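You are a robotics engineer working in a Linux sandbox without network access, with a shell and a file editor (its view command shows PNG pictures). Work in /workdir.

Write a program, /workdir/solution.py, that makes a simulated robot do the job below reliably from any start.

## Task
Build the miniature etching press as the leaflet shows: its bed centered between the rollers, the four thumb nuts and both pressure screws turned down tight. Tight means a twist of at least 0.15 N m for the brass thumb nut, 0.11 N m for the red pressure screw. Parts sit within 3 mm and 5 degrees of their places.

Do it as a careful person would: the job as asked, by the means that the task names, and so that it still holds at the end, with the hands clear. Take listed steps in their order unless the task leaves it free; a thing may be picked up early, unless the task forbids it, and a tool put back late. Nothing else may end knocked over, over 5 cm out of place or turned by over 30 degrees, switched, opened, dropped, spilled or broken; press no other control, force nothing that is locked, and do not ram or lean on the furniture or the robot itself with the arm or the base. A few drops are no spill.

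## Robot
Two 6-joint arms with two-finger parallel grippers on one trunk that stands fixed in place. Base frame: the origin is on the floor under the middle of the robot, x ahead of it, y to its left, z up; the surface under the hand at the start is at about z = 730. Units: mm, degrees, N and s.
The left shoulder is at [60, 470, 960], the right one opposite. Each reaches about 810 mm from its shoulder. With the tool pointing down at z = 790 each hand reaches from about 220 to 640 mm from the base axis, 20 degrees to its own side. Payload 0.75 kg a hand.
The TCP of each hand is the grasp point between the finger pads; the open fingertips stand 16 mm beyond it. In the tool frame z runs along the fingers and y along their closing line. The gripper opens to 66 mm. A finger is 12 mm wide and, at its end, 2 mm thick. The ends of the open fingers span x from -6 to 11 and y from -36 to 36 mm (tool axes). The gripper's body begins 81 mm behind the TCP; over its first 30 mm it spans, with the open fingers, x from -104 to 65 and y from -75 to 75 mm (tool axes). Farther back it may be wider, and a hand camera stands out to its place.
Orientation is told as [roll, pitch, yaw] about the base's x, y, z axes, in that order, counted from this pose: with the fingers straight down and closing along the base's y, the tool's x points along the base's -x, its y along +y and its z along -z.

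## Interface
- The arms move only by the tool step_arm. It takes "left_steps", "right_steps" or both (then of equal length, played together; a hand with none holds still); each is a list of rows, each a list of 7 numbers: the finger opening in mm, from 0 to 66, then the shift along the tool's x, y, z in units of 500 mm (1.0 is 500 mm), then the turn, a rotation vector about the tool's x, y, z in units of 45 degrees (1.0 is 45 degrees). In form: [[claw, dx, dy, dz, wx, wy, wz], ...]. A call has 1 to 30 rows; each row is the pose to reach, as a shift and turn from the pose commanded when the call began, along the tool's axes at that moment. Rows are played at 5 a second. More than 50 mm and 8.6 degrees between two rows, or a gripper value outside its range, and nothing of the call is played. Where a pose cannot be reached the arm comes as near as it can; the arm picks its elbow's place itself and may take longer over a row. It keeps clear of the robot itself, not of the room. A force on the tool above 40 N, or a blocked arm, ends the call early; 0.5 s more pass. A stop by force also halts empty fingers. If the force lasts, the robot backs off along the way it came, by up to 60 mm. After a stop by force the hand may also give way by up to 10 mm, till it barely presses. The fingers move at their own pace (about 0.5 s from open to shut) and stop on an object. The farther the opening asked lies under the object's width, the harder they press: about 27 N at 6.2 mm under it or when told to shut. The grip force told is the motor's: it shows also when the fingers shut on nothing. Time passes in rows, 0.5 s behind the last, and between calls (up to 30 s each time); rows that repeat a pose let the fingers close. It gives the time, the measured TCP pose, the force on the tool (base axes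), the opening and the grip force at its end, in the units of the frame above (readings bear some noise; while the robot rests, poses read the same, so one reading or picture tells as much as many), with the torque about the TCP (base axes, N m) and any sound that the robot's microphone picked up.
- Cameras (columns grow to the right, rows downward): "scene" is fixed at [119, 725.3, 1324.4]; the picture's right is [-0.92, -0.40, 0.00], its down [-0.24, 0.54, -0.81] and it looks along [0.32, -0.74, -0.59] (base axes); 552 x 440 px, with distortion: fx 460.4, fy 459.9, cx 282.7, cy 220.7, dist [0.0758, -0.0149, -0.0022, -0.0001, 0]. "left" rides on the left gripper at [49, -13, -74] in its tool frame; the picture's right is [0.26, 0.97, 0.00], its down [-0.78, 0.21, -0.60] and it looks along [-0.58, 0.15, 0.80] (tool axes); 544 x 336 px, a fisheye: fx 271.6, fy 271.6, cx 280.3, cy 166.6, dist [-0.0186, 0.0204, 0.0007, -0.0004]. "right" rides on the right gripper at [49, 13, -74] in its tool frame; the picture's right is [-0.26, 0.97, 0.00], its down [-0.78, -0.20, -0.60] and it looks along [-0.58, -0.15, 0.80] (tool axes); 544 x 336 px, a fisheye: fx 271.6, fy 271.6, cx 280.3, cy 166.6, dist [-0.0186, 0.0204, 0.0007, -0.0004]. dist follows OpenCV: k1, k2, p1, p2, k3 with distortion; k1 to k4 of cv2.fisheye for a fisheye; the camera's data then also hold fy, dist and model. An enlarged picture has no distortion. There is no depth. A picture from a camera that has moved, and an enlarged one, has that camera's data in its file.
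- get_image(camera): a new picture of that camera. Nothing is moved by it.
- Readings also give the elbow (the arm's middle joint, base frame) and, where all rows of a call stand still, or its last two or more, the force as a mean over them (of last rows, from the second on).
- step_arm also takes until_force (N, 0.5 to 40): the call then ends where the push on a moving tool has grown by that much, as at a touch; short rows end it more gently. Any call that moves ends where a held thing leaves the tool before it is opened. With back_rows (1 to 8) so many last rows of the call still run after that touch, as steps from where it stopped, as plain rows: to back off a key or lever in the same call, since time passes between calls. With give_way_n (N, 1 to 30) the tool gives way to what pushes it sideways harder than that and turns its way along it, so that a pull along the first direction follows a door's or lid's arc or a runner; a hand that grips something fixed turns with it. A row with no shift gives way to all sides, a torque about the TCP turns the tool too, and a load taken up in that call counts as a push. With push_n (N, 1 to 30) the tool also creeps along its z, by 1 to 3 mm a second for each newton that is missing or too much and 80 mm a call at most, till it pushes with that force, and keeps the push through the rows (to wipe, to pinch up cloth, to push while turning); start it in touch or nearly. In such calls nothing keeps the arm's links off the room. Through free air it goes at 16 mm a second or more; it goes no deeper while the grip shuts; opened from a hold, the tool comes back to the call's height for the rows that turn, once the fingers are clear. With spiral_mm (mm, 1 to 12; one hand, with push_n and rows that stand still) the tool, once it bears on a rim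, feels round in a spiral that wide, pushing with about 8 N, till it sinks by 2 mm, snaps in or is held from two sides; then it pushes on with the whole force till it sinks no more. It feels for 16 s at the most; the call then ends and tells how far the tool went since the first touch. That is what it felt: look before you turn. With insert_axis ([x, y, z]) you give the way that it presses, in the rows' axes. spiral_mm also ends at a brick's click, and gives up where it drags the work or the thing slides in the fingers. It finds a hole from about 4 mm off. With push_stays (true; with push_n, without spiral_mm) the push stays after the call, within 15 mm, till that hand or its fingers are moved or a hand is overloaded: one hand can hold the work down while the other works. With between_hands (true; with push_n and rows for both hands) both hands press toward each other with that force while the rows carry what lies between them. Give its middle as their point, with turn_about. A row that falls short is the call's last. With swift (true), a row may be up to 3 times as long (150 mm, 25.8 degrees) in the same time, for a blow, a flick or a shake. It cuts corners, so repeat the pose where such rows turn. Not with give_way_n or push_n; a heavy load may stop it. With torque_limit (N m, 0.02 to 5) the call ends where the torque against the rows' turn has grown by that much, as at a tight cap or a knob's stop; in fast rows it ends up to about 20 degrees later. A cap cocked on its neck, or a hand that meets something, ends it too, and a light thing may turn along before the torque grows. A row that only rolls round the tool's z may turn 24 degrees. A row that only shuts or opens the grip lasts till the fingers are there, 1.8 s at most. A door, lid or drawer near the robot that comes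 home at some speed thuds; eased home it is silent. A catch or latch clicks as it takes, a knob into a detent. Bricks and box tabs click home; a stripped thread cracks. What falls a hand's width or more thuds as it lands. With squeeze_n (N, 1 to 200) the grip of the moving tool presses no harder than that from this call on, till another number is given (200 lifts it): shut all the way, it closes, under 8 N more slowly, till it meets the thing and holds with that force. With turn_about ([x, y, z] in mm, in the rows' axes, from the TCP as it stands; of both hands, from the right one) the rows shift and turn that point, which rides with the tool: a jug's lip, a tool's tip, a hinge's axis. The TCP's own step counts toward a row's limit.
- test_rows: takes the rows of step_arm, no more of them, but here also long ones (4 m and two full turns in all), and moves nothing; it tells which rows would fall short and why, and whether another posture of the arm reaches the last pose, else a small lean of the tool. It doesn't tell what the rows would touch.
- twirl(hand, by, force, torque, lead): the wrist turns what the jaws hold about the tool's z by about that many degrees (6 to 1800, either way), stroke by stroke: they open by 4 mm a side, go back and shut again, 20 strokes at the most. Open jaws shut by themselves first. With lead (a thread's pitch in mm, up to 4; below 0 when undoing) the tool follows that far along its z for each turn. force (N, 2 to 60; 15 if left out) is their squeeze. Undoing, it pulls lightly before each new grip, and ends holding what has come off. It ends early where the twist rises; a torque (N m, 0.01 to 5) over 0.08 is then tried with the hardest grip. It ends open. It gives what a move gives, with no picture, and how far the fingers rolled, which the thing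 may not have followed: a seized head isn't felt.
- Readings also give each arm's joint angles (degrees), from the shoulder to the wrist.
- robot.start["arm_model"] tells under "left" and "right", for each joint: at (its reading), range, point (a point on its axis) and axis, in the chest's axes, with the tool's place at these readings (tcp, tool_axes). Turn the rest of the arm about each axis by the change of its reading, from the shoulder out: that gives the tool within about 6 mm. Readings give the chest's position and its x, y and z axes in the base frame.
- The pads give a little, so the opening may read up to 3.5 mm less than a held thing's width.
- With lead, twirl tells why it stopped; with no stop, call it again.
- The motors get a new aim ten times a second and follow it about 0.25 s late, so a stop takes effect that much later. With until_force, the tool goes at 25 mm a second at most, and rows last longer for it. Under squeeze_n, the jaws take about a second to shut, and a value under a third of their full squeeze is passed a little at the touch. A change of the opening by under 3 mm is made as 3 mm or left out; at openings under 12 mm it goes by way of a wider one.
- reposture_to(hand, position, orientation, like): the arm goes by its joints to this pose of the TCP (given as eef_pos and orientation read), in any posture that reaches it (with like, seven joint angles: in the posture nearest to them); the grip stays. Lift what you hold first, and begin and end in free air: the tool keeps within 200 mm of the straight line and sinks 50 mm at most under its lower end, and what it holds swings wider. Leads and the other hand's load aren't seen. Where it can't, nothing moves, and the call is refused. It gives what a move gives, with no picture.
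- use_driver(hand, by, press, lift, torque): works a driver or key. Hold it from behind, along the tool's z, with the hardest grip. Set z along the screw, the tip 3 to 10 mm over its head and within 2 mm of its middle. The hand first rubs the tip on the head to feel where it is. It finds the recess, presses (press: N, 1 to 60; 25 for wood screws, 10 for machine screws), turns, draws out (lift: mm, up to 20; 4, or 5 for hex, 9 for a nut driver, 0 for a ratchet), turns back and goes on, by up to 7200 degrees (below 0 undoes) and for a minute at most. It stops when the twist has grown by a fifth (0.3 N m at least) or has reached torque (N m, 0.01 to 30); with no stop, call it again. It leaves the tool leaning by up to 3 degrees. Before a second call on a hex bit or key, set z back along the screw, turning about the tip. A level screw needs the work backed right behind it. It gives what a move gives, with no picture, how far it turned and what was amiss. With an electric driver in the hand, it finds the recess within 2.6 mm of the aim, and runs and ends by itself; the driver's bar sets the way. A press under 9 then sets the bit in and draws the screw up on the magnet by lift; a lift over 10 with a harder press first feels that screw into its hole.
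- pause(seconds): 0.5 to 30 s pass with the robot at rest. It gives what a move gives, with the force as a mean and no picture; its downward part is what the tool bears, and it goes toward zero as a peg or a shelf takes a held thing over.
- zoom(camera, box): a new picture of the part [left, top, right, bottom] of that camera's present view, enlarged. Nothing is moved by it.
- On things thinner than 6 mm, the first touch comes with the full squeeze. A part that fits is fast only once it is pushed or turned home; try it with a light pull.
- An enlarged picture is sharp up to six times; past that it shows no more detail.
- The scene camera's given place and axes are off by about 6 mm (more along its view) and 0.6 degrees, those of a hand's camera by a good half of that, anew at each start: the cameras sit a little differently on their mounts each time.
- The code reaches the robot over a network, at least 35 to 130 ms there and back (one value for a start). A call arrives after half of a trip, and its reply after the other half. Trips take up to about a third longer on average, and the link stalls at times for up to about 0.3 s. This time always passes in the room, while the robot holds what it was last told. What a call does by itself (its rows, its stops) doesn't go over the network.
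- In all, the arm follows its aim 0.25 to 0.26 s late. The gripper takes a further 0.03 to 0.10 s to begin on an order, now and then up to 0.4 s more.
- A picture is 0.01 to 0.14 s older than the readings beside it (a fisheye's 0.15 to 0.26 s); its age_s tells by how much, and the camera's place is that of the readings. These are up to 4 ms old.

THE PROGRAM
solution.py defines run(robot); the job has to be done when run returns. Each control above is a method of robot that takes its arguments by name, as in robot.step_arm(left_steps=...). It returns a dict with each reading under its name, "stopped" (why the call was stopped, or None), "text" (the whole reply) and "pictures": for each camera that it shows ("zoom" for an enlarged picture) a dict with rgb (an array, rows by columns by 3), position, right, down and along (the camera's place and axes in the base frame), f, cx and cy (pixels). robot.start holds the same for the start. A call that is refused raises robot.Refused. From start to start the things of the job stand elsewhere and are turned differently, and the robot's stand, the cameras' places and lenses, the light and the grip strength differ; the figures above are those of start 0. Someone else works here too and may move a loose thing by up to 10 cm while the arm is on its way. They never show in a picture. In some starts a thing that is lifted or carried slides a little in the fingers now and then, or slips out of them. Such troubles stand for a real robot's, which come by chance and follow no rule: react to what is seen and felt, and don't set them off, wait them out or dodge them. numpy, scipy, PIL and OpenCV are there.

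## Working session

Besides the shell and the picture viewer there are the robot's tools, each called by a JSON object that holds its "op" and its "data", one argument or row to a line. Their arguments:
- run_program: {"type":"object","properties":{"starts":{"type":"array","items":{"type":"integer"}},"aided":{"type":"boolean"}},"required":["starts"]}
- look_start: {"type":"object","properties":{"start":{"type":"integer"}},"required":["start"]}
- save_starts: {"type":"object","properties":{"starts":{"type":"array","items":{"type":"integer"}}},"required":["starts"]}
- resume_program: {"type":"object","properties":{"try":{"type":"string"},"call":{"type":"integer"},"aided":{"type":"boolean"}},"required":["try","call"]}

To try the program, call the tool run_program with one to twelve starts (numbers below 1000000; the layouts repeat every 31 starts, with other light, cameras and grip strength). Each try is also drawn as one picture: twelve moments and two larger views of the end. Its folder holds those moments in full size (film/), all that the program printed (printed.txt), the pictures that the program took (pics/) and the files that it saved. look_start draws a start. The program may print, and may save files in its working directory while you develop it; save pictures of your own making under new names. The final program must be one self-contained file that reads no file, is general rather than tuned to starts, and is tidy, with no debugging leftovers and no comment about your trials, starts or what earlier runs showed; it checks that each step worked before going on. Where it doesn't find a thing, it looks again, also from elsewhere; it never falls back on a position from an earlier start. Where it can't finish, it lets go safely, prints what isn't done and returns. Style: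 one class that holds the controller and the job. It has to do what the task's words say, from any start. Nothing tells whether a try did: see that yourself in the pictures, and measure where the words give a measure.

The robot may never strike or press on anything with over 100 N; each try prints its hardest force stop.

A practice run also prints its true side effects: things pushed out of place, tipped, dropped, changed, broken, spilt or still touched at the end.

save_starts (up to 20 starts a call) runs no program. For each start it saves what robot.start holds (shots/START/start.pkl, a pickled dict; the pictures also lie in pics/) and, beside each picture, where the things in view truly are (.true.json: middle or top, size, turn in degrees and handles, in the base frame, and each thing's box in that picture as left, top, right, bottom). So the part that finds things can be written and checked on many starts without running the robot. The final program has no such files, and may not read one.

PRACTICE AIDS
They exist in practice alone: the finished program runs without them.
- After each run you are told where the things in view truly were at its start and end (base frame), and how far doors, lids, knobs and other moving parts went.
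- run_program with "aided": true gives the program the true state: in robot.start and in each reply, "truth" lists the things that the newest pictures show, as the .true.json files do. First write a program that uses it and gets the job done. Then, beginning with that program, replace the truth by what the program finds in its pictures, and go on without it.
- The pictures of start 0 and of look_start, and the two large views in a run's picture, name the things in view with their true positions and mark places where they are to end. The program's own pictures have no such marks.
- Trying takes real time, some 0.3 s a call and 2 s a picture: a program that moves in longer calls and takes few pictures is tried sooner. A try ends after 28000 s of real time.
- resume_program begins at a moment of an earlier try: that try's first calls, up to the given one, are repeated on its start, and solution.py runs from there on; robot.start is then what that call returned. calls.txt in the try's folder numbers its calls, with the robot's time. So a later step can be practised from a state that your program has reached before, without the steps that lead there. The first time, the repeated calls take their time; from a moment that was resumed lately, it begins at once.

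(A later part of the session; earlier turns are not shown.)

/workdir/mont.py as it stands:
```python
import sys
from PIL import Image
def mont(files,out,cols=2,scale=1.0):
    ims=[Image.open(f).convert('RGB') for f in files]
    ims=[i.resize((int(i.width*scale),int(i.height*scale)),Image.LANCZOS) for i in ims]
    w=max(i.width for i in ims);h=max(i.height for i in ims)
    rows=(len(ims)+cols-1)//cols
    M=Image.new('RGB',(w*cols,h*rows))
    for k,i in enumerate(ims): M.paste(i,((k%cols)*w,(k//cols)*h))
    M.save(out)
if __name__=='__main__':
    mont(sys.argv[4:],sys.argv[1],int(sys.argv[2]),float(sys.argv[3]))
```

View /workdir/pics/c.png

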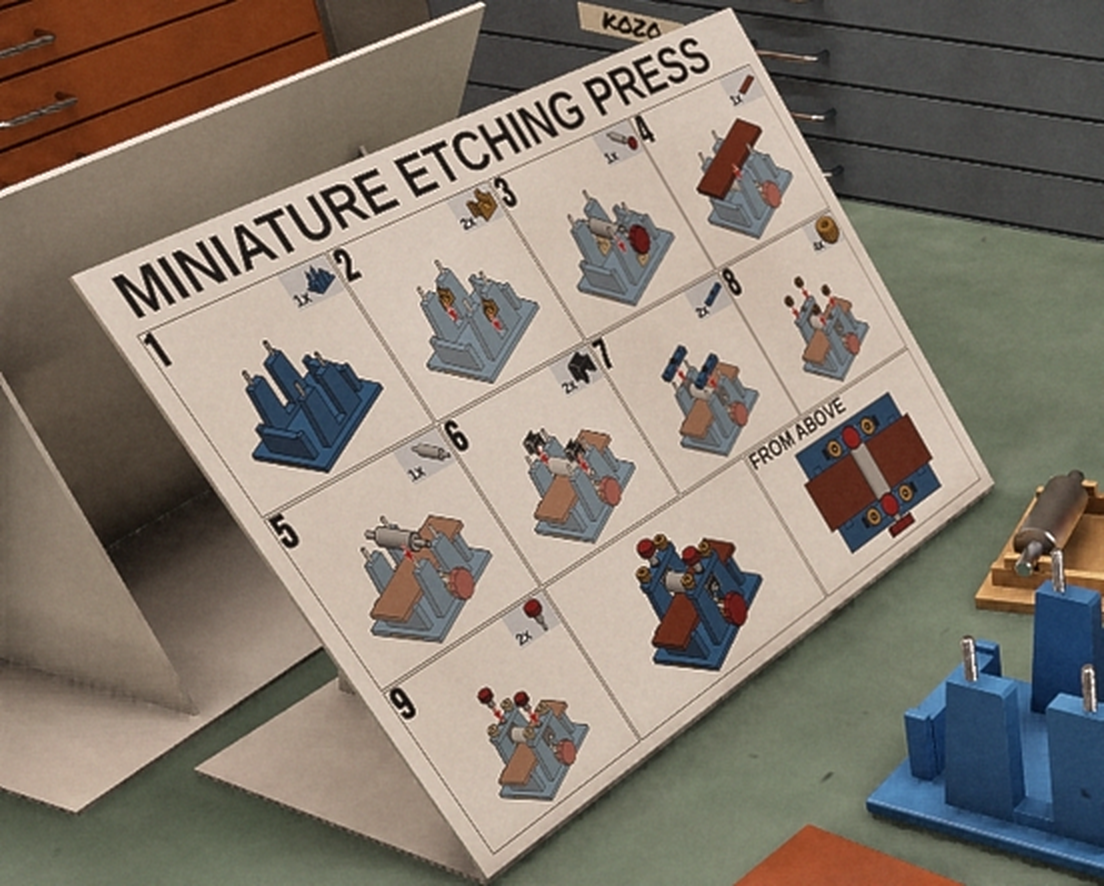

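View /workdir/pics/a.png

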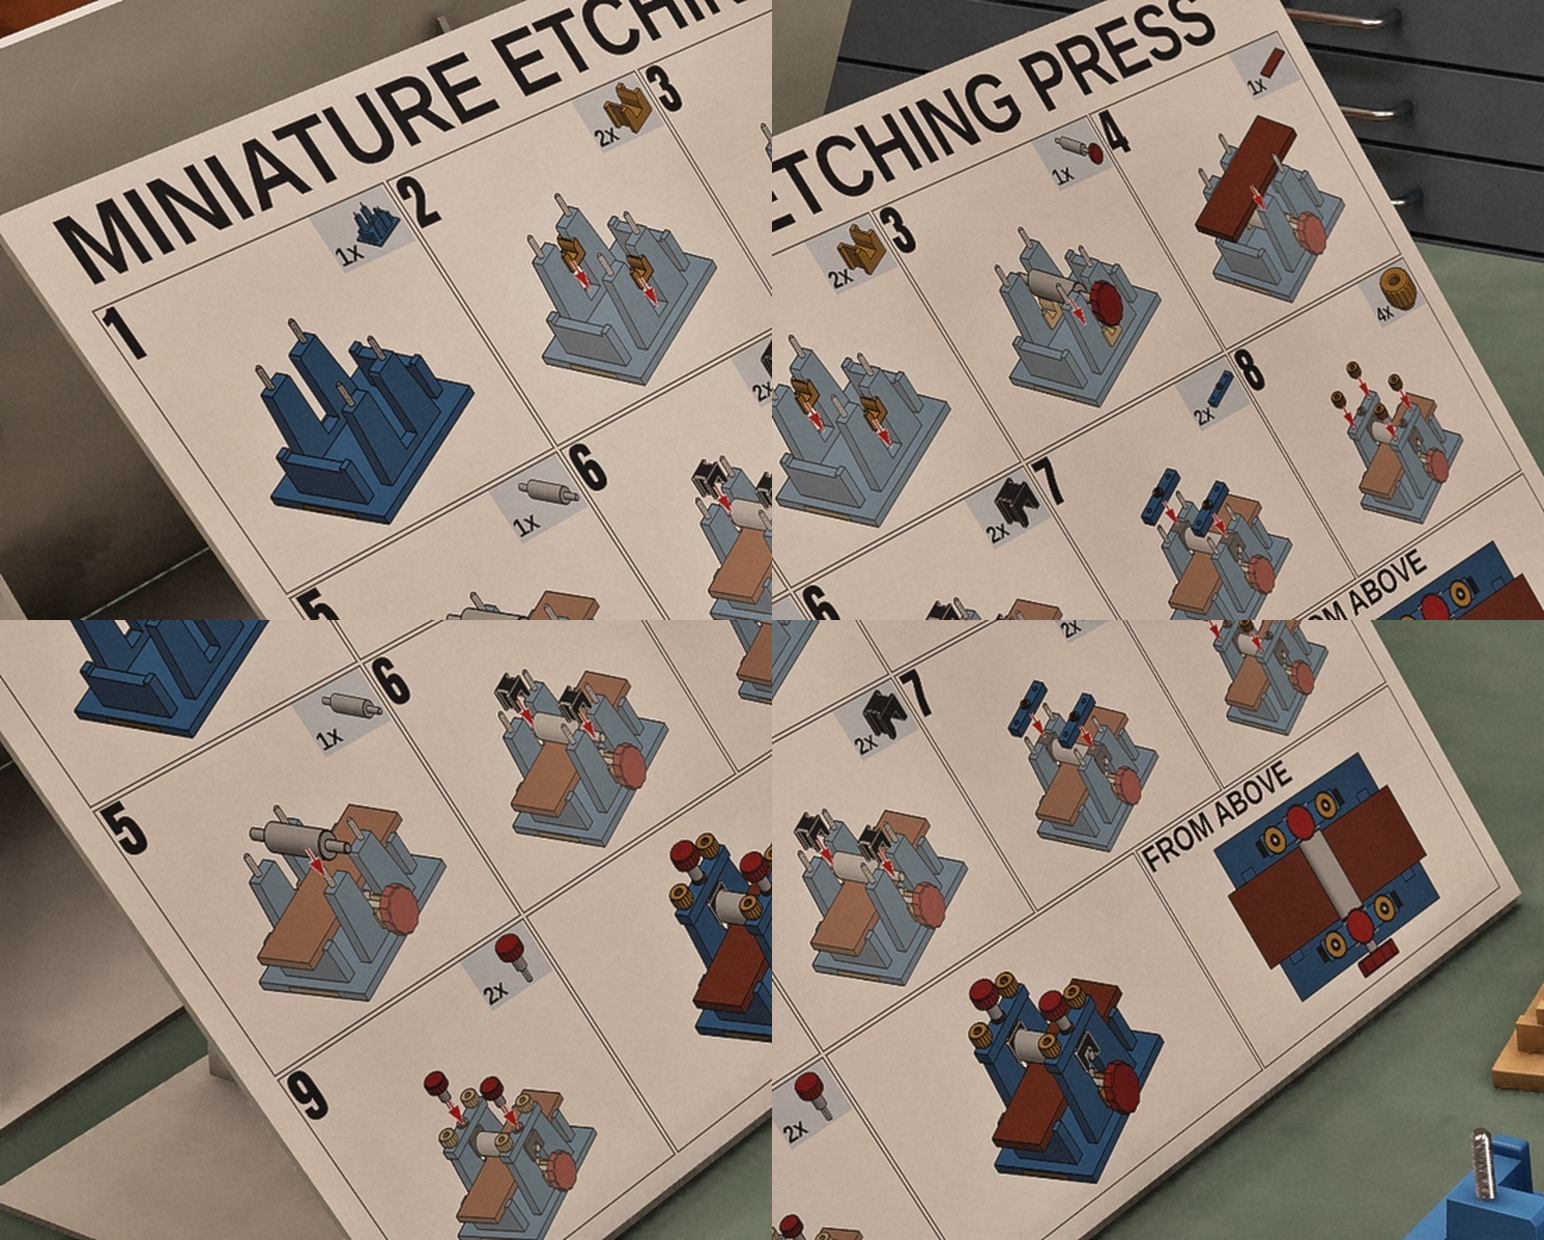

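View /workdir/pics/b.png

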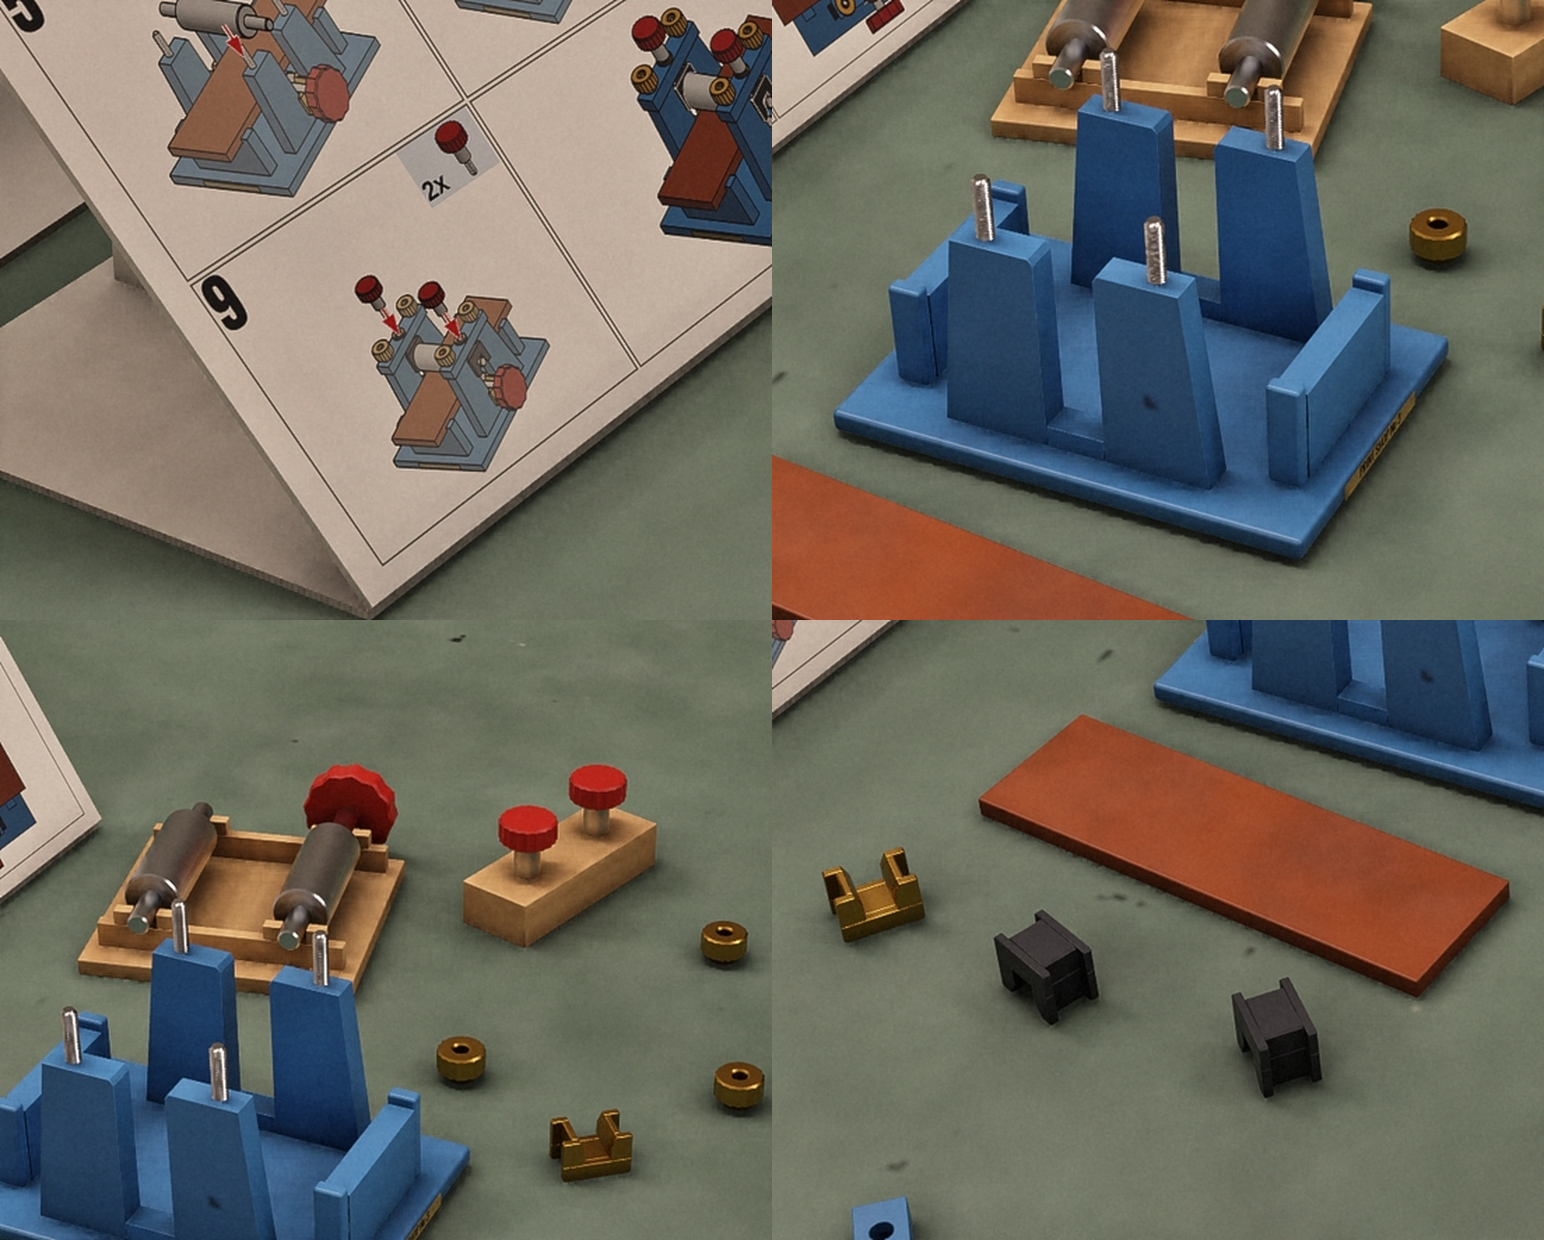

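```bash
cd /workdir; ls shots/1 shots/1/pics; python3 - <<'E'
import pickle,json,numpy as np
from PIL import Image
import mont
fs=[]
for s in range(20):
    d=pickle.load(open(f'shots/{s}/start.pkl','rb'))
    Image.fromarray(d['pictures']['scene']['rgb']).save(f'/tmp/s{s}.png'); fs.append(f'/tmp/s{s}.png')
    p=d['pictures']['scene']
    print(s,p['position'],p['along'],p['f'],d['left_eef_pos'],d['right_eef_pos'],d['chest position'], d['pictures']['left']['f'],d['pictures']['right']['f'])
mont.mont(fs[:9],'pics/a.png',3,1.0);mont.mont(fs[9:18],'pics/b.png',3,1.0)
E
```

```text
shots/1:
pics
start.pkl

shots/1/pics:
000_left.json
000_left.png
000_left.true.json
000_right.json
000_right.png
000_right.true.json
000_scene.json
000_scene.png
000_scene.true.json
0 [ 119.   725.3 1324.4] [ 0.3241 -0.7411 -0.588 ] 460.4 [278.5, 78.1, 1074.9] [323.7, -140.1, 997.3] [0.1, 0.1, 959.8] 271.6 271.6
1 [ 351.  -711.4 1361.3] [ 0.1472  0.8033 -0.5772] 491.9 [366.2, 201.1, 1032.1] [261.1, -124.6, 1078.4] [0.1, 0.1, 960.0] 271.6 271.6
2 [    2.4 -1072.5  1551.9] [ 0.2687  0.756  -0.5969] 591.7 [284.7, 47.8, 1071.2] [355.3, -219.7, 1017.2] [-0.0, 0.1, 960.1] 271.6 271.6
3 [ 250.7 -632.3 1674.8] [ 0.1591  0.4902 -0.857 ] 499.5 [349.4, 46.6, 995.3] [456.5, -348.8, 994.9] [-0.0, -0.0, 959.8] 271.6 271.6
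4 [  72.  -725.5 1365.5] [ 0.2404  0.7851 -0.5708] 528.4 [418.0, 285.1, 981.6] [333.0, -112.9, 982.5] [-0.0, -0.1, 960.1] 271.6 271.6
5 [ 140.2  670.6 1486.3] [ 0.3797 -0.59   -0.7126] 522.9 [261.6, 125.3, 1067.7] [332.6, -118.2, 1027.3] [-0.0, 0.2, 960.1] 271.6 271.6
6 [ 296.8 -633.5 1548.9] [ 0.104   0.6615 -0.7427] 489.8 [327.3, 135.2, 1016.0] [326.3, -134.6, 1042.3] [0.1, -0.2, 960.0] 271.6 271.6
7 [  -3.  -524.7 1915.9] [ 0.3767  0.4294 -0.8208] 591.7 [332.1, 118.5, 1029.4] [323.0, -142.6, 1062.0] [0.1, -0.1, 960.0] 271.6 271.6
8 [ 173.5 -657.4 1372.4] [ 0.3692  0.7144 -0.5944] 546.6 [371.6, 189.7, 998.6] [388.0, -150.2, 954.0] [0.0, 0.1, 960.1] 271.6 271.6
9 [  72.7  978.2 1665.8] [ 0.2686 -0.7223 -0.6373] 591.7 [328.8, 129.2, 1037.2] [310.3, -170.8, 1085.0] [0.0, -0.1, 960.0] 271.6 271.6
10 [   3.1 -766.6 1885.4] [ 0.2793  0.5202 -0.8071] 591.7 [345.7, 67.8, 1001.9] [335.4, -249.1, 1072.2] [-0.0, -0.1, 960.0] 271.6 271.6
11 [ 266.4 -715.5 1447.4] [ 0.1827  0.7115 -0.6785] 468.2 [322.2, 146.5, 1032.5] [326.1, -135.7, 1042.1] [0.0, 0.0, 960.0] 271.6 271.6
12 [-122.6  -36.6 2150.5] [ 0.3091 -0.0137 -0.9509] 591.7 [351.1, 24.9, 952.7] [433.4, -370.3, 1011.3] [0.0, -0.0, 959.8] 271.6 271.6
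13 [-140.2 -748.7 1853.9] [ 0.3639  0.524  -0.7701] 591.7 [328.2, 131.7, 1010.8] [371.0, -190.1, 1012.0] [-0.1, -0.3, 959.9] 271.6 271.6
14 [  85.2  211.7 1741. ] [ 0.3297 -0.1202 -0.9364] 515.6 [329.3, 128.6, 1053.8] [326.0, -134.3, 994.6] [-0.1, 0.1, 960.1] 271.6 271.6
15 [ 129.1  764.8 1538. ] [ 0.3346 -0.59   -0.7348] 591.7 [364.7, 204.7, 1046.2] [339.5, -93.1, 1028.1] [-0.0, -0.1, 960.0] 271.6 271.6
16 [ 155.3 1070.5 1504.9] [ 0.248  -0.8023 -0.5429] 591.7 [340.5, 94.5, 1013.2] [434.1, -288.8, 1013.7] [-0.0, 0.0, 960.0] 271.6 271.6
17 [ 143.1 -687.4 1453.7] [ 0.2725  0.7063 -0.6533] 475.1 [313.2, 165.9, 1060.6] [332.1, -118.2, 987.5] [-0.1, -0.1, 959.9] 271.6 271.6
18 [  57.3 1074.2 1621.4] [ 0.2401 -0.7219 -0.649 ] 591.7 [393.2, 271.0, 999.0] [348.1, -47.4, 1030.1] [0.1, -0.0, 960.1] 271.6 271.6
19 [  58.9 1063.3 1549.6] [ 0.364  -0.7451 -0.5588] 591.7 [360.5, 211.8, 1026.9] [347.1, -47.4, 953.4] [-0.0, 0.1, 959.8] 271.6 271.6
```

View /workdir/pics/a.png

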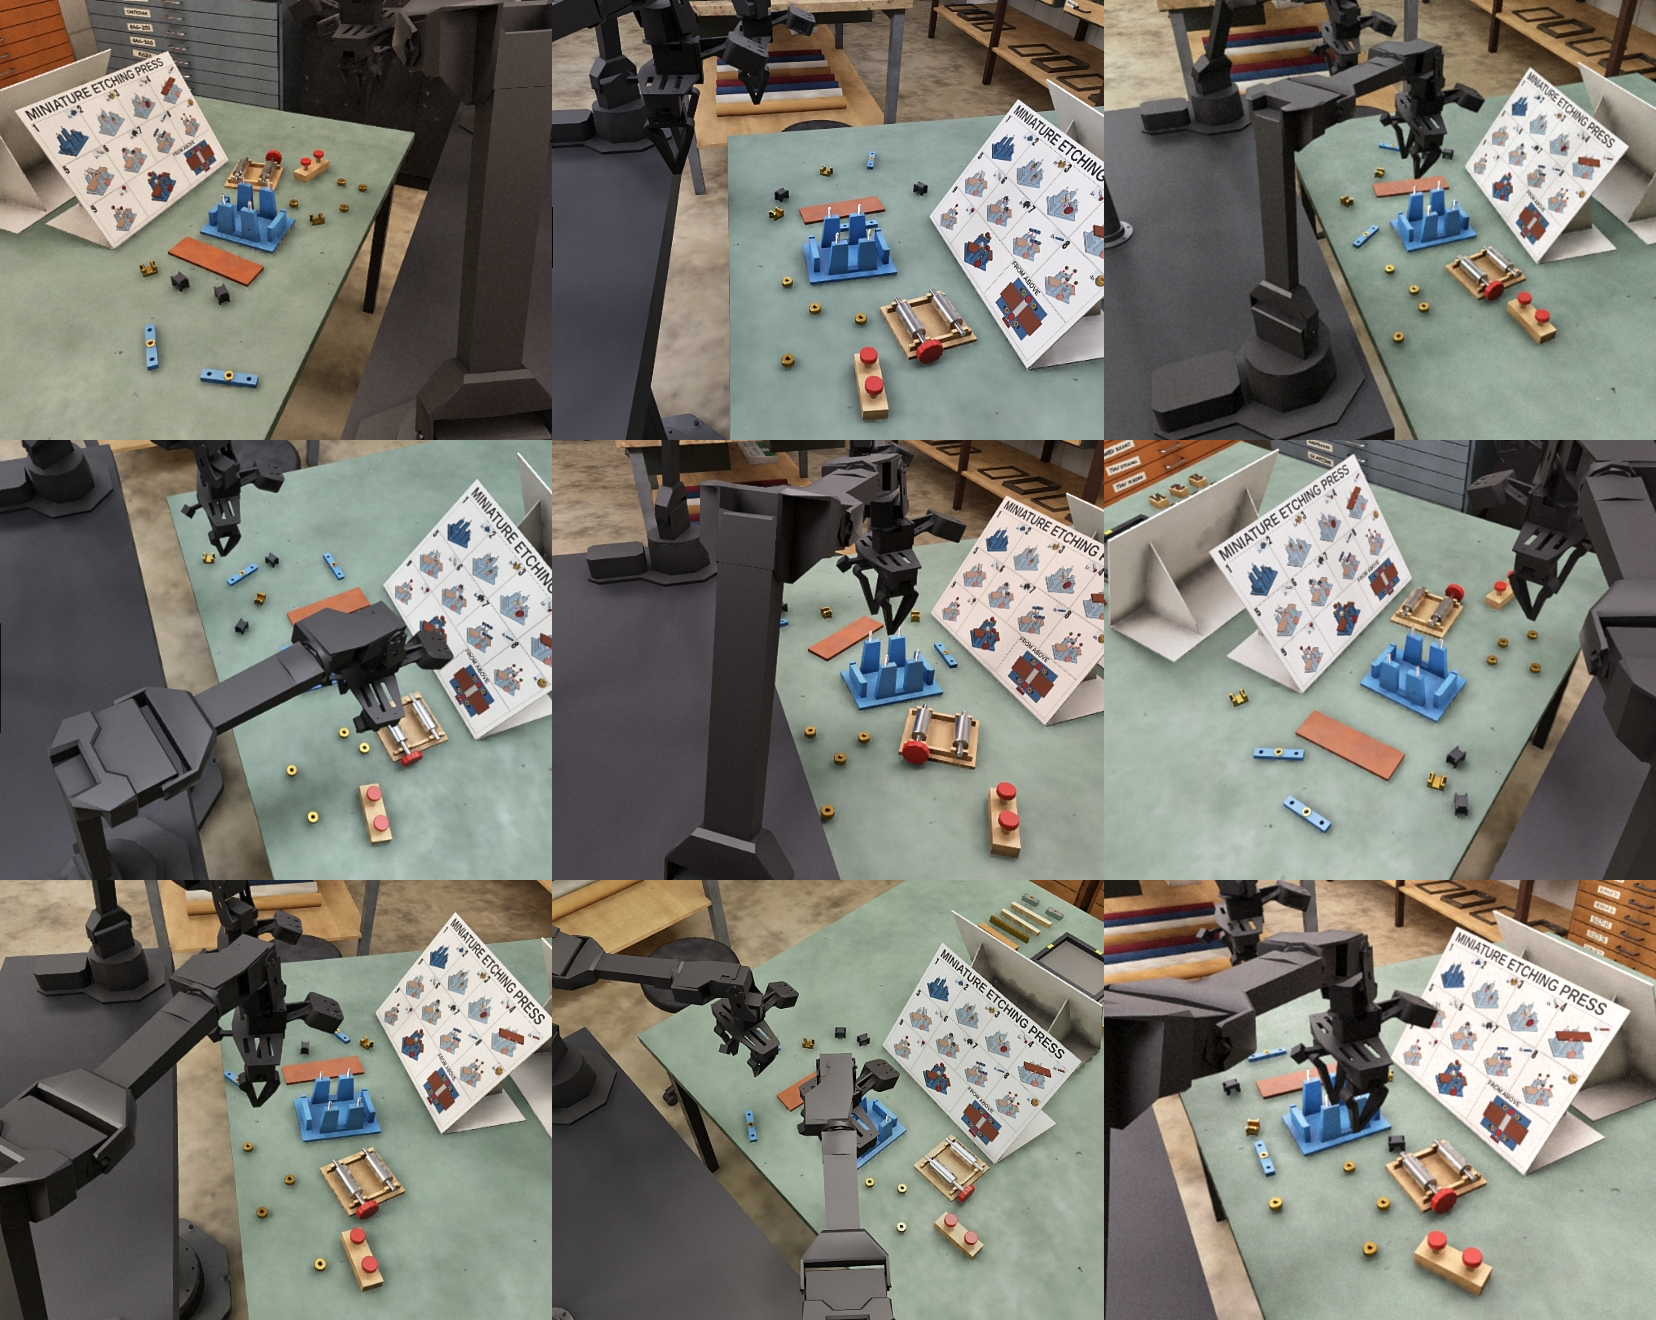

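View /workdir/pics/b.png

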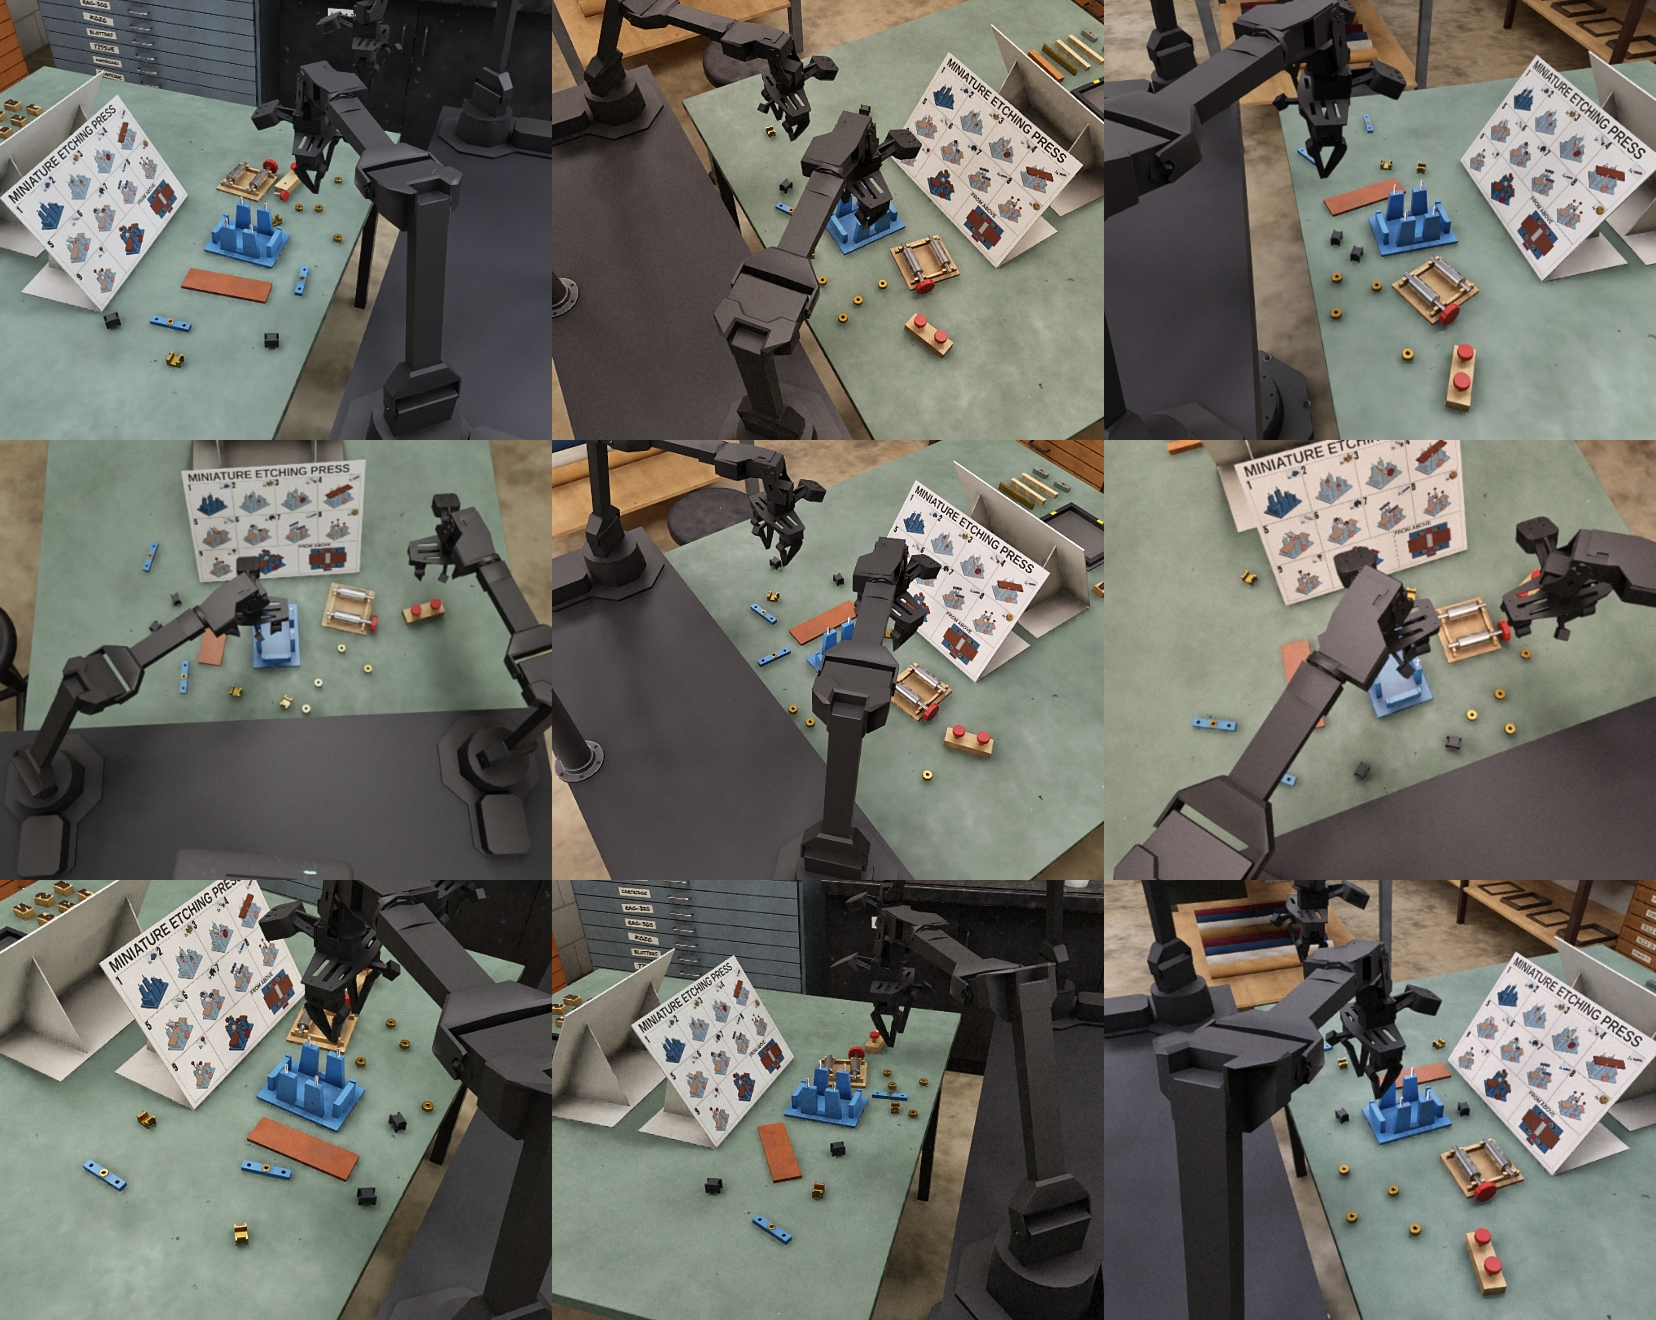

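```bash
cd /workdir; python3 - <<'E'
import pickle,json,numpy as np,collections
D=collections.defaultdict(list)
for s in range(20):
    th={}
    for c in ('scene','left','right'):
        for t in json.load(open(f'shots/{s}/pics/000_{c}.true.json'))['things']:
            th[(t['name'],tuple(t['centre']))]=t
    print(s,len(th),end='; ')
    for t in th.values(): D[t['name']].append(t['centre']+[t['yaw'],t['tilt']]+t['size']+t['foot_top_z'])
print()
np.set_printoptions(linewidth=200,suppress=True)
for k,v in D.items():
    v=np.array(v);print(k,len(v));print('  ',v.min(0));print('  ',v.max(0))
for k in ('brass lower bearing','black upper bearing','press bridge','miniature press bed','handwheel roller'):
    print(k,sorted([(int(a[1]),int(a[0]),int(a[3])) for a in D[k]]))
E
python3 -c "import cv2,scipy,numpy;print(cv2.__version__,scipy.__version__,numpy.__version__)"; pip list 2>/dev/null; which gcc g++ cc
```

```text
0 16; 1 16; 2 16; 3 16; 4 16; 5 16; 6 16; 7 16; 8 16; 9 16; 10 16; 11 16; 12 16; 13 16; 14 16; 15 16; 16 16; 17 16; 18 16; 19 16; 
handwheel roller 20
   [ 406. -328.  755. -123.    9.  128.   44.   44.  730.  780.]
   [ 587. -106.  755.  -63.    9.  128.   44.   44.  730.  780.]
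miniature press bed 20
   [ 385.   10.  734. -101.    0.   58.  190.    8.  730.  738.]
   [570. 263. 734.  79.   0.  58. 190.   8. 730. 738.]
plain steel roller 20
   [ 469. -312.  755. -123.    9.  108.   26.   26.  740.  770.]
   [654. -66. 755. -63.   9. 108.  26.  26. 740. 770.]
brass lower bearing 40
   [ 238.  -88.  739. -176.    0.   19.   28.   18.  730.  748.]
   [720. 417. 739. 175.   0.  19.  28.  18. 730. 748.]
black upper bearing 40
   [ 234.  -66.  741. -156.    0.   19.   28.   22.  730.  752.]
   [739. 485. 741. 173.   0.  19.  28.  22. 730. 752.]
press bridge 40
   [ 229. -110.  736. -176.    0.   16.   84.   13.  730.  743.]
   [672. 444. 736. 176.   0.  16.  84.  13. 730. 743.]
brass thumb nut 80
   [ 209. -430.  737. -157.    0.   20.   19.   14.  730.  744.]
   [518.  88. 737. 101.   0.  20.  19.  14. 730. 744.]
red pressure screw 40
   [ 426. -482.  739. -118.    0.   26.   26.   44.  718.  760.]
   [ 543. -169.  758.   11.   73.   26.   26.   44.  736.  780.]
screw block 5
   [ 430. -456.  741. -107.    0.  100.   36.   22.  730.  752.]
   [ 488. -245.  741.  -60.    0.  100.   36.   22.  730.  752.]
miniature press frame 11
   [415. -70. 782. -90.   0. 120. 170. 104. 730. 834.]
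   [515.  80. 782. -90.   0. 120. 170. 104. 730. 834.]
roller rest 4
   [ 441. -186.  743. -123.    0.  116.  124.   27.  730.  757.]
   [511. -98. 743. -65.   0. 116. 124.  27. 730. 757.]
brass lower bearing [(-88, 309, -121), (-65, 482, -39), (-58, 361, 11), (-50, 387, -52), (-39, 238, 57), (-19, 562, 61), (-9, 546, -133), (84, 271, -20), (84, 425, 142), (87, 426, 95), (102, 308, -155), (129, 324, -28), (170, 617, 59), (187, 603, 153), (202, 427, 143), (208, 387, 127), (220, 519, -112), (229, 623, 142), (243, 339, 71), (247, 643, 33), (248, 320, -75), (248, 563, 159), (261, 658, 102), (264, 442, 7), (266, 374, 42), (267, 391, 175), (275, 595, 38), (289, 688, 81), (291, 551, -5), (293, 341, -61), (293, 716, -24), (297, 720, 130), (311, 397, 174), (325, 368, -176), (326, 607, -1), (377, 335, -129), (379, 529, -123), (390, 510, -86), (399, 414, -142), (417, 550, -67)]
black upper bearing [(-66, 381, -31), (-29, 533, -113), (-10, 349, 155), (2, 594, 168), (18, 234, -31), (18, 363, -45), (69, 295, 52), (78, 332, 12), (118, 350, 113), (132, 443, -60), (174, 275, -155), (188, 708, 70), (189, 486, -148), (191, 315, 168), (203, 244, -141), (221, 554, 172), (230, 637, 53), (234, 526, 110), (235, 461, 49), (237, 547, -111), (241, 277, -57), (246, 680, -134), (249, 582, -118), (252, 486, 166), (252, 739, 33), (258, 661, 45), (264, 268, 30), (269, 324, -85), (282, 406, -50), (284, 355, 112), (285, 450, 51), (285, 690, 43), (298, 412, -156), (311, 638, -79), (348, 675, 135), (357, 525, 113), (374, 268, 120), (375, 447, 12), (381, 663, -59), (485, 416, 173)]
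press bridge [(-110, 385, 97), (-46, 310, -52), (42, 328, -149), (46, 318, 176), (87, 562, -3), (90, 270, 87), (102, 354, -171), (130, 627, 7), (136, 560, -88), (158, 354, 137), (165, 311, 37), (170, 406, 113), (172, 334, -29), (212, 316, 86), (222, 572, -87), (229, 323, 12), (274, 446, -74), (291, 528, 85), (302, 580, 28), (303, 655, 73), (307, 334, 28), (309, 229, 101), (312, 564, -85), (324, 511, 50), (346, 573, 120), (353, 521, -176), (354, 346, -85), (360, 295, 140), (364, 426, -91), (366, 446, 93), (373, 439, -135), (373, 509, 41), (377, 367, -75), (380, 490, 67), (395, 621, -75), (406, 462, -91), (417, 672, -94), (422, 659, -19), (429, 520, 176), (444, 429, -27)]
miniature press bed [(10, 570, -83), (84, 507, -81), (115, 440, -90), (117, 441, -77), (119, 483, -97), (131, 440, 79), (153, 525, -96), (159, 535, -91), (165, 563, 33), (167, 525, -93), (173, 503, -84), (176, 516, -87), (201, 416, -88), (205, 537, -84), (214, 385, -59), (218, 510, -71), (239, 466, -93), (252, 414, -101), (260, 449, -97), (263, 485, -87)]
handwheel roller [(-328, 587, -85), (-266, 479, -80), (-240, 500, -99), (-225, 572, -90), (-213, 445, -106), (-211, 486, -65), (-204, 459, -81), (-199, 575, -95), (-195, 495, -77), (-182, 567, -78), (-178, 582, -82), (-171, 513, -90), (-160, 499, -73), (-133, 524, -88), (-129, 406, -123), (-127, 513, -85), (-124, 571, -97), (-116, 503, -78), (-108, 415, -93), (-106, 449, -63)]
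4.12.0 1.16.1 2.3.5which: no gcc in (/usr/local/sbin:/usr/local/bin:/usr/sbin:/usr/bin:/sbin:/bin)
which: no g++ in (/usr/local/sbin:/usr/local/bin:/usr/sbin:/usr/bin:/sbin:/bin)
which: no cc in (/usr/local/sbin:/usr/local/bin:/usr/sbin:/usr/bin:/sbin:/bin)
```

```bash
cd /workdir; python3 - <<'E'
import pickle,json,numpy as np,collections
for s in range(20):
    th={}
    for c in ('scene','left','right'):
        for t in json.load(open(f'shots/{s}/pics/000_{c}.true.json'))['things']:
            th[(t['name'],tuple(t['centre']))]=t
    for t in th.values():
        if ('screw' in t['name'] and t['tilt']>0) or 'frame' in t['name'] or 'rest' in t['name']: print(s,t)
E
```

```text
1 {'name': 'miniature press frame', 'centre': [515.0, 30.0, 782.0], 'size': [120.0, 170.0, 104.0], 'yaw': -90.0, 'tilt': 0, 'foot_top_z': [730.0, 834.0], 'box': [365, 98, 429, 200]}
2 {'name': 'miniature press frame', 'centre': [465.0, -70.0, 782.0], 'size': [120.0, 170.0, 104.0], 'yaw': -90.0, 'tilt': 0, 'foot_top_z': [730.0, 834.0], 'box': [337, 25, 452, 155]}
4 {'name': 'roller rest', 'centre': [441.0, -137.0, 743.0], 'size': [116.0, 124.0, 27.0], 'yaw': -123.0, 'tilt': 0, 'foot_top_z': [730.0, 757.0], 'box': [235, 51, 351, 155]}
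6 {'name': 'miniature press frame', 'centre': [515.0, 30.0, 782.0], 'size': [120.0, 170.0, 104.0], 'yaw': -90.0, 'tilt': 0, 'foot_top_z': [730.0, 834.0], 'box': [381, 61, 459, 173]}
7 {'name': 'miniature press frame', 'centre': [515.0, -20.0, 782.0], 'size': [120.0, 170.0, 104.0], 'yaw': -90.0, 'tilt': 0, 'foot_top_z': [730.0, 834.0], 'box': [346, 64, 423, 179]}
9 {'name': 'red pressure screw', 'centre': [508.0, -169.0, 739.0], 'size': [26.0, 26.0, 44.0], 'yaw': 11.0, 'tilt': 73, 'foot_top_z': [718.0, 760.0], 'box': [298, 134, 314, 156]}
9 {'name': 'miniature press frame', 'centre': [515.0, 30.0, 782.0], 'size': [120.0, 170.0, 104.0], 'yaw': -90.0, 'tilt': 0, 'foot_top_z': [730.0, 834.0], 'box': [371, 72, 436, 170]}
10 {'name': 'miniature press frame', 'centre': [465.0, -70.0, 782.0], 'size': [120.0, 170.0, 104.0], 'yaw': -90.0, 'tilt': 0, 'foot_top_z': [730.0, 834.0], 'box': [365, 9, 465, 104]}
11 {'name': 'roller rest', 'centre': [511.0, -186.0, 743.0], 'size': [116.0, 124.0, 27.0], 'yaw': -65.0, 'tilt': 0, 'foot_top_z': [730.0, 757.0], 'box': [232, 111, 333, 199]}
12 {'name': 'miniature press frame', 'centre': [415.0, -20.0, 782.0], 'size': [120.0, 170.0, 104.0], 'yaw': -90.0, 'tilt': 0, 'foot_top_z': [730.0, 834.0], 'box': [428, -102, 585, 84]}
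13 {'name': 'roller rest', 'centre': [490.0, -186.0, 743.0], 'size': [116.0, 124.0, 27.0], 'yaw': -81.0, 'tilt': 0, 'foot_top_z': [730.0, 757.0], 'box': [243, 57, 346, 155]}
14 {'name': 'roller rest', 'centre': [449.0, -98.0, 743.0], 'size': [116.0, 124.0, 27.0], 'yaw': -93.0, 'tilt': 0, 'foot_top_z': [730.0, 757.0], 'box': [282, 62, 374, 160]}
15 {'name': 'miniature press frame', 'centre': [465.0, 80.0, 782.0], 'size': [120.0, 170.0, 104.0], 'yaw': -90.0, 'tilt': 0, 'foot_top_z': [730.0, 834.0], 'box': [368, 3, 483, 108]}
17 {'name': 'miniature press frame', 'centre': [465.0, 30.0, 782.0], 'size': [120.0, 170.0, 104.0], 'yaw': -90.0, 'tilt': 0, 'foot_top_z': [730.0, 834.0], 'box': [358, 48, 455, 178]}
18 {'name': 'miniature press frame', 'centre': [415.0, 80.0, 782.0], 'size': [120.0, 170.0, 104.0], 'yaw': -90.0, 'tilt': 0, 'foot_top_z': [730.0, 834.0], 'box': [329, -8, 450, 130]}
19 {'name': 'red pressure screw', 'centre': [460.0, -170.0, 739.0], 'size': [26.0, 26.0, 44.0], 'yaw': -35.0, 'tilt': 73, 'foot_top_z': [718.0, 760.0], 'box': [201, 128, 226, 151]}
19 {'name': 'miniature press frame', 'centre': [515.0, 80.0, 782.0], 'size': [120.0, 170.0, 104.0], 'yaw': -90.0, 'tilt': 0, 'foot_top_z': [730.0, 834.0], 'box': [352, 80, 447, 228]}
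```

{"op": "look_start", "data": {
  "start": 9
}}

```text
t: 0.0
left_eef_pos: [328.8, 129.2, 1037.2]
left_orientation: [1.0, 0.8, -0.2]
left_ft_force: [-0.3, 0.4, 0.1]
left_moment: [0.03, -0.04, 0.0]
left_gripper_width: 66.0
left_gripper_force: 0.1
left_joint angles: [51.7, 15.7, 0.0, 73.5, 0.1, 92.1, 51.4]
left_elbow: [146.1, 361.1, 1233.1]
right_eef_pos: [310.3, -170.8, 1085.0]
right_orientation: [-1.0, 0.6, 0.1]
right_ft_force: [-0.4, -0.6, -0.6]
right_moment: [0.01, -0.05, 0.02]
right_gripper_width: 66.0
right_gripper_force: 0.0
right_joint angles: [50.2, 7.1, 0.0, 76.3, -0.1, 97.8, 50.0]
right_elbow: [122.2, -395.8, 1250.0]
chest position: [0.0, -0.1, 960.0]
chest axes: [[1.0, 0.0, 0.0], [0.0, 1.0, 0.0], [0.0, 0.0, 1.0]]
pictures: runs/003_start9/pics/000_scene.png, runs/003_start9/pics/000_right.png, runs/003_start9/pics/000_left.png
```

```bash
cd /workdir; python3 - <<'E'
from PIL import Image
a=Image.open('/tmp/s9.png').crop((190,130,360,280)).resize((680,600),Image.LANCZOS)
b=Image.open('/tmp/s19.png').crop((170,60,340,210)).resize((680,600),Image.LANCZOS)
M=Image.new('RGB',(1360,600));M.paste(a,(0,0));M.paste(b,(680,0));M.save('pics/a.png')
E
grep -o '"name": "red[^}]*' shots/19/pics/000_scene.true.json shots/9/pics/000_scene.true.json
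```

```text
shots/19/pics/000_scene.true.json:"name": "red pressure screw", "centre": [460.0, -170.0, 739.0], "size": [26.0, 26.0, 44.0], "yaw": -35.0, "tilt": 73, "foot_top_z": [718.0, 760.0], "box": [344, 203, 355, 213]
shots/19/pics/000_scene.true.json:"name": "red pressure screw", "centre": [466.0, -267.0, 758.0], "size": [26.0, 26.0, 44.0], "yaw": -84.0, "tilt": 0, "foot_top_z": [736.0, 780.0], "box": [356, 174, 366, 186]
shots/9/pics/000_scene.true.json:"name": "red pressure screw", "centre": [508.0, -169.0, 739.0], "size": [26.0, 26.0, 44.0], "yaw": 11.0, "tilt": 73, "foot_top_z": [718.0, 760.0], "box": [274, 191, 289, 201]
shots/9/pics/000_scene.true.json:"name": "red pressure screw", "centre": [497.0, -254.0, 758.0], "size": [26.0, 26.0, 44.0], "yaw": -101.0, "tilt": 0, "foot_top_z": [736.0, 780.0], "box": [290, 162, 296, 174]
```

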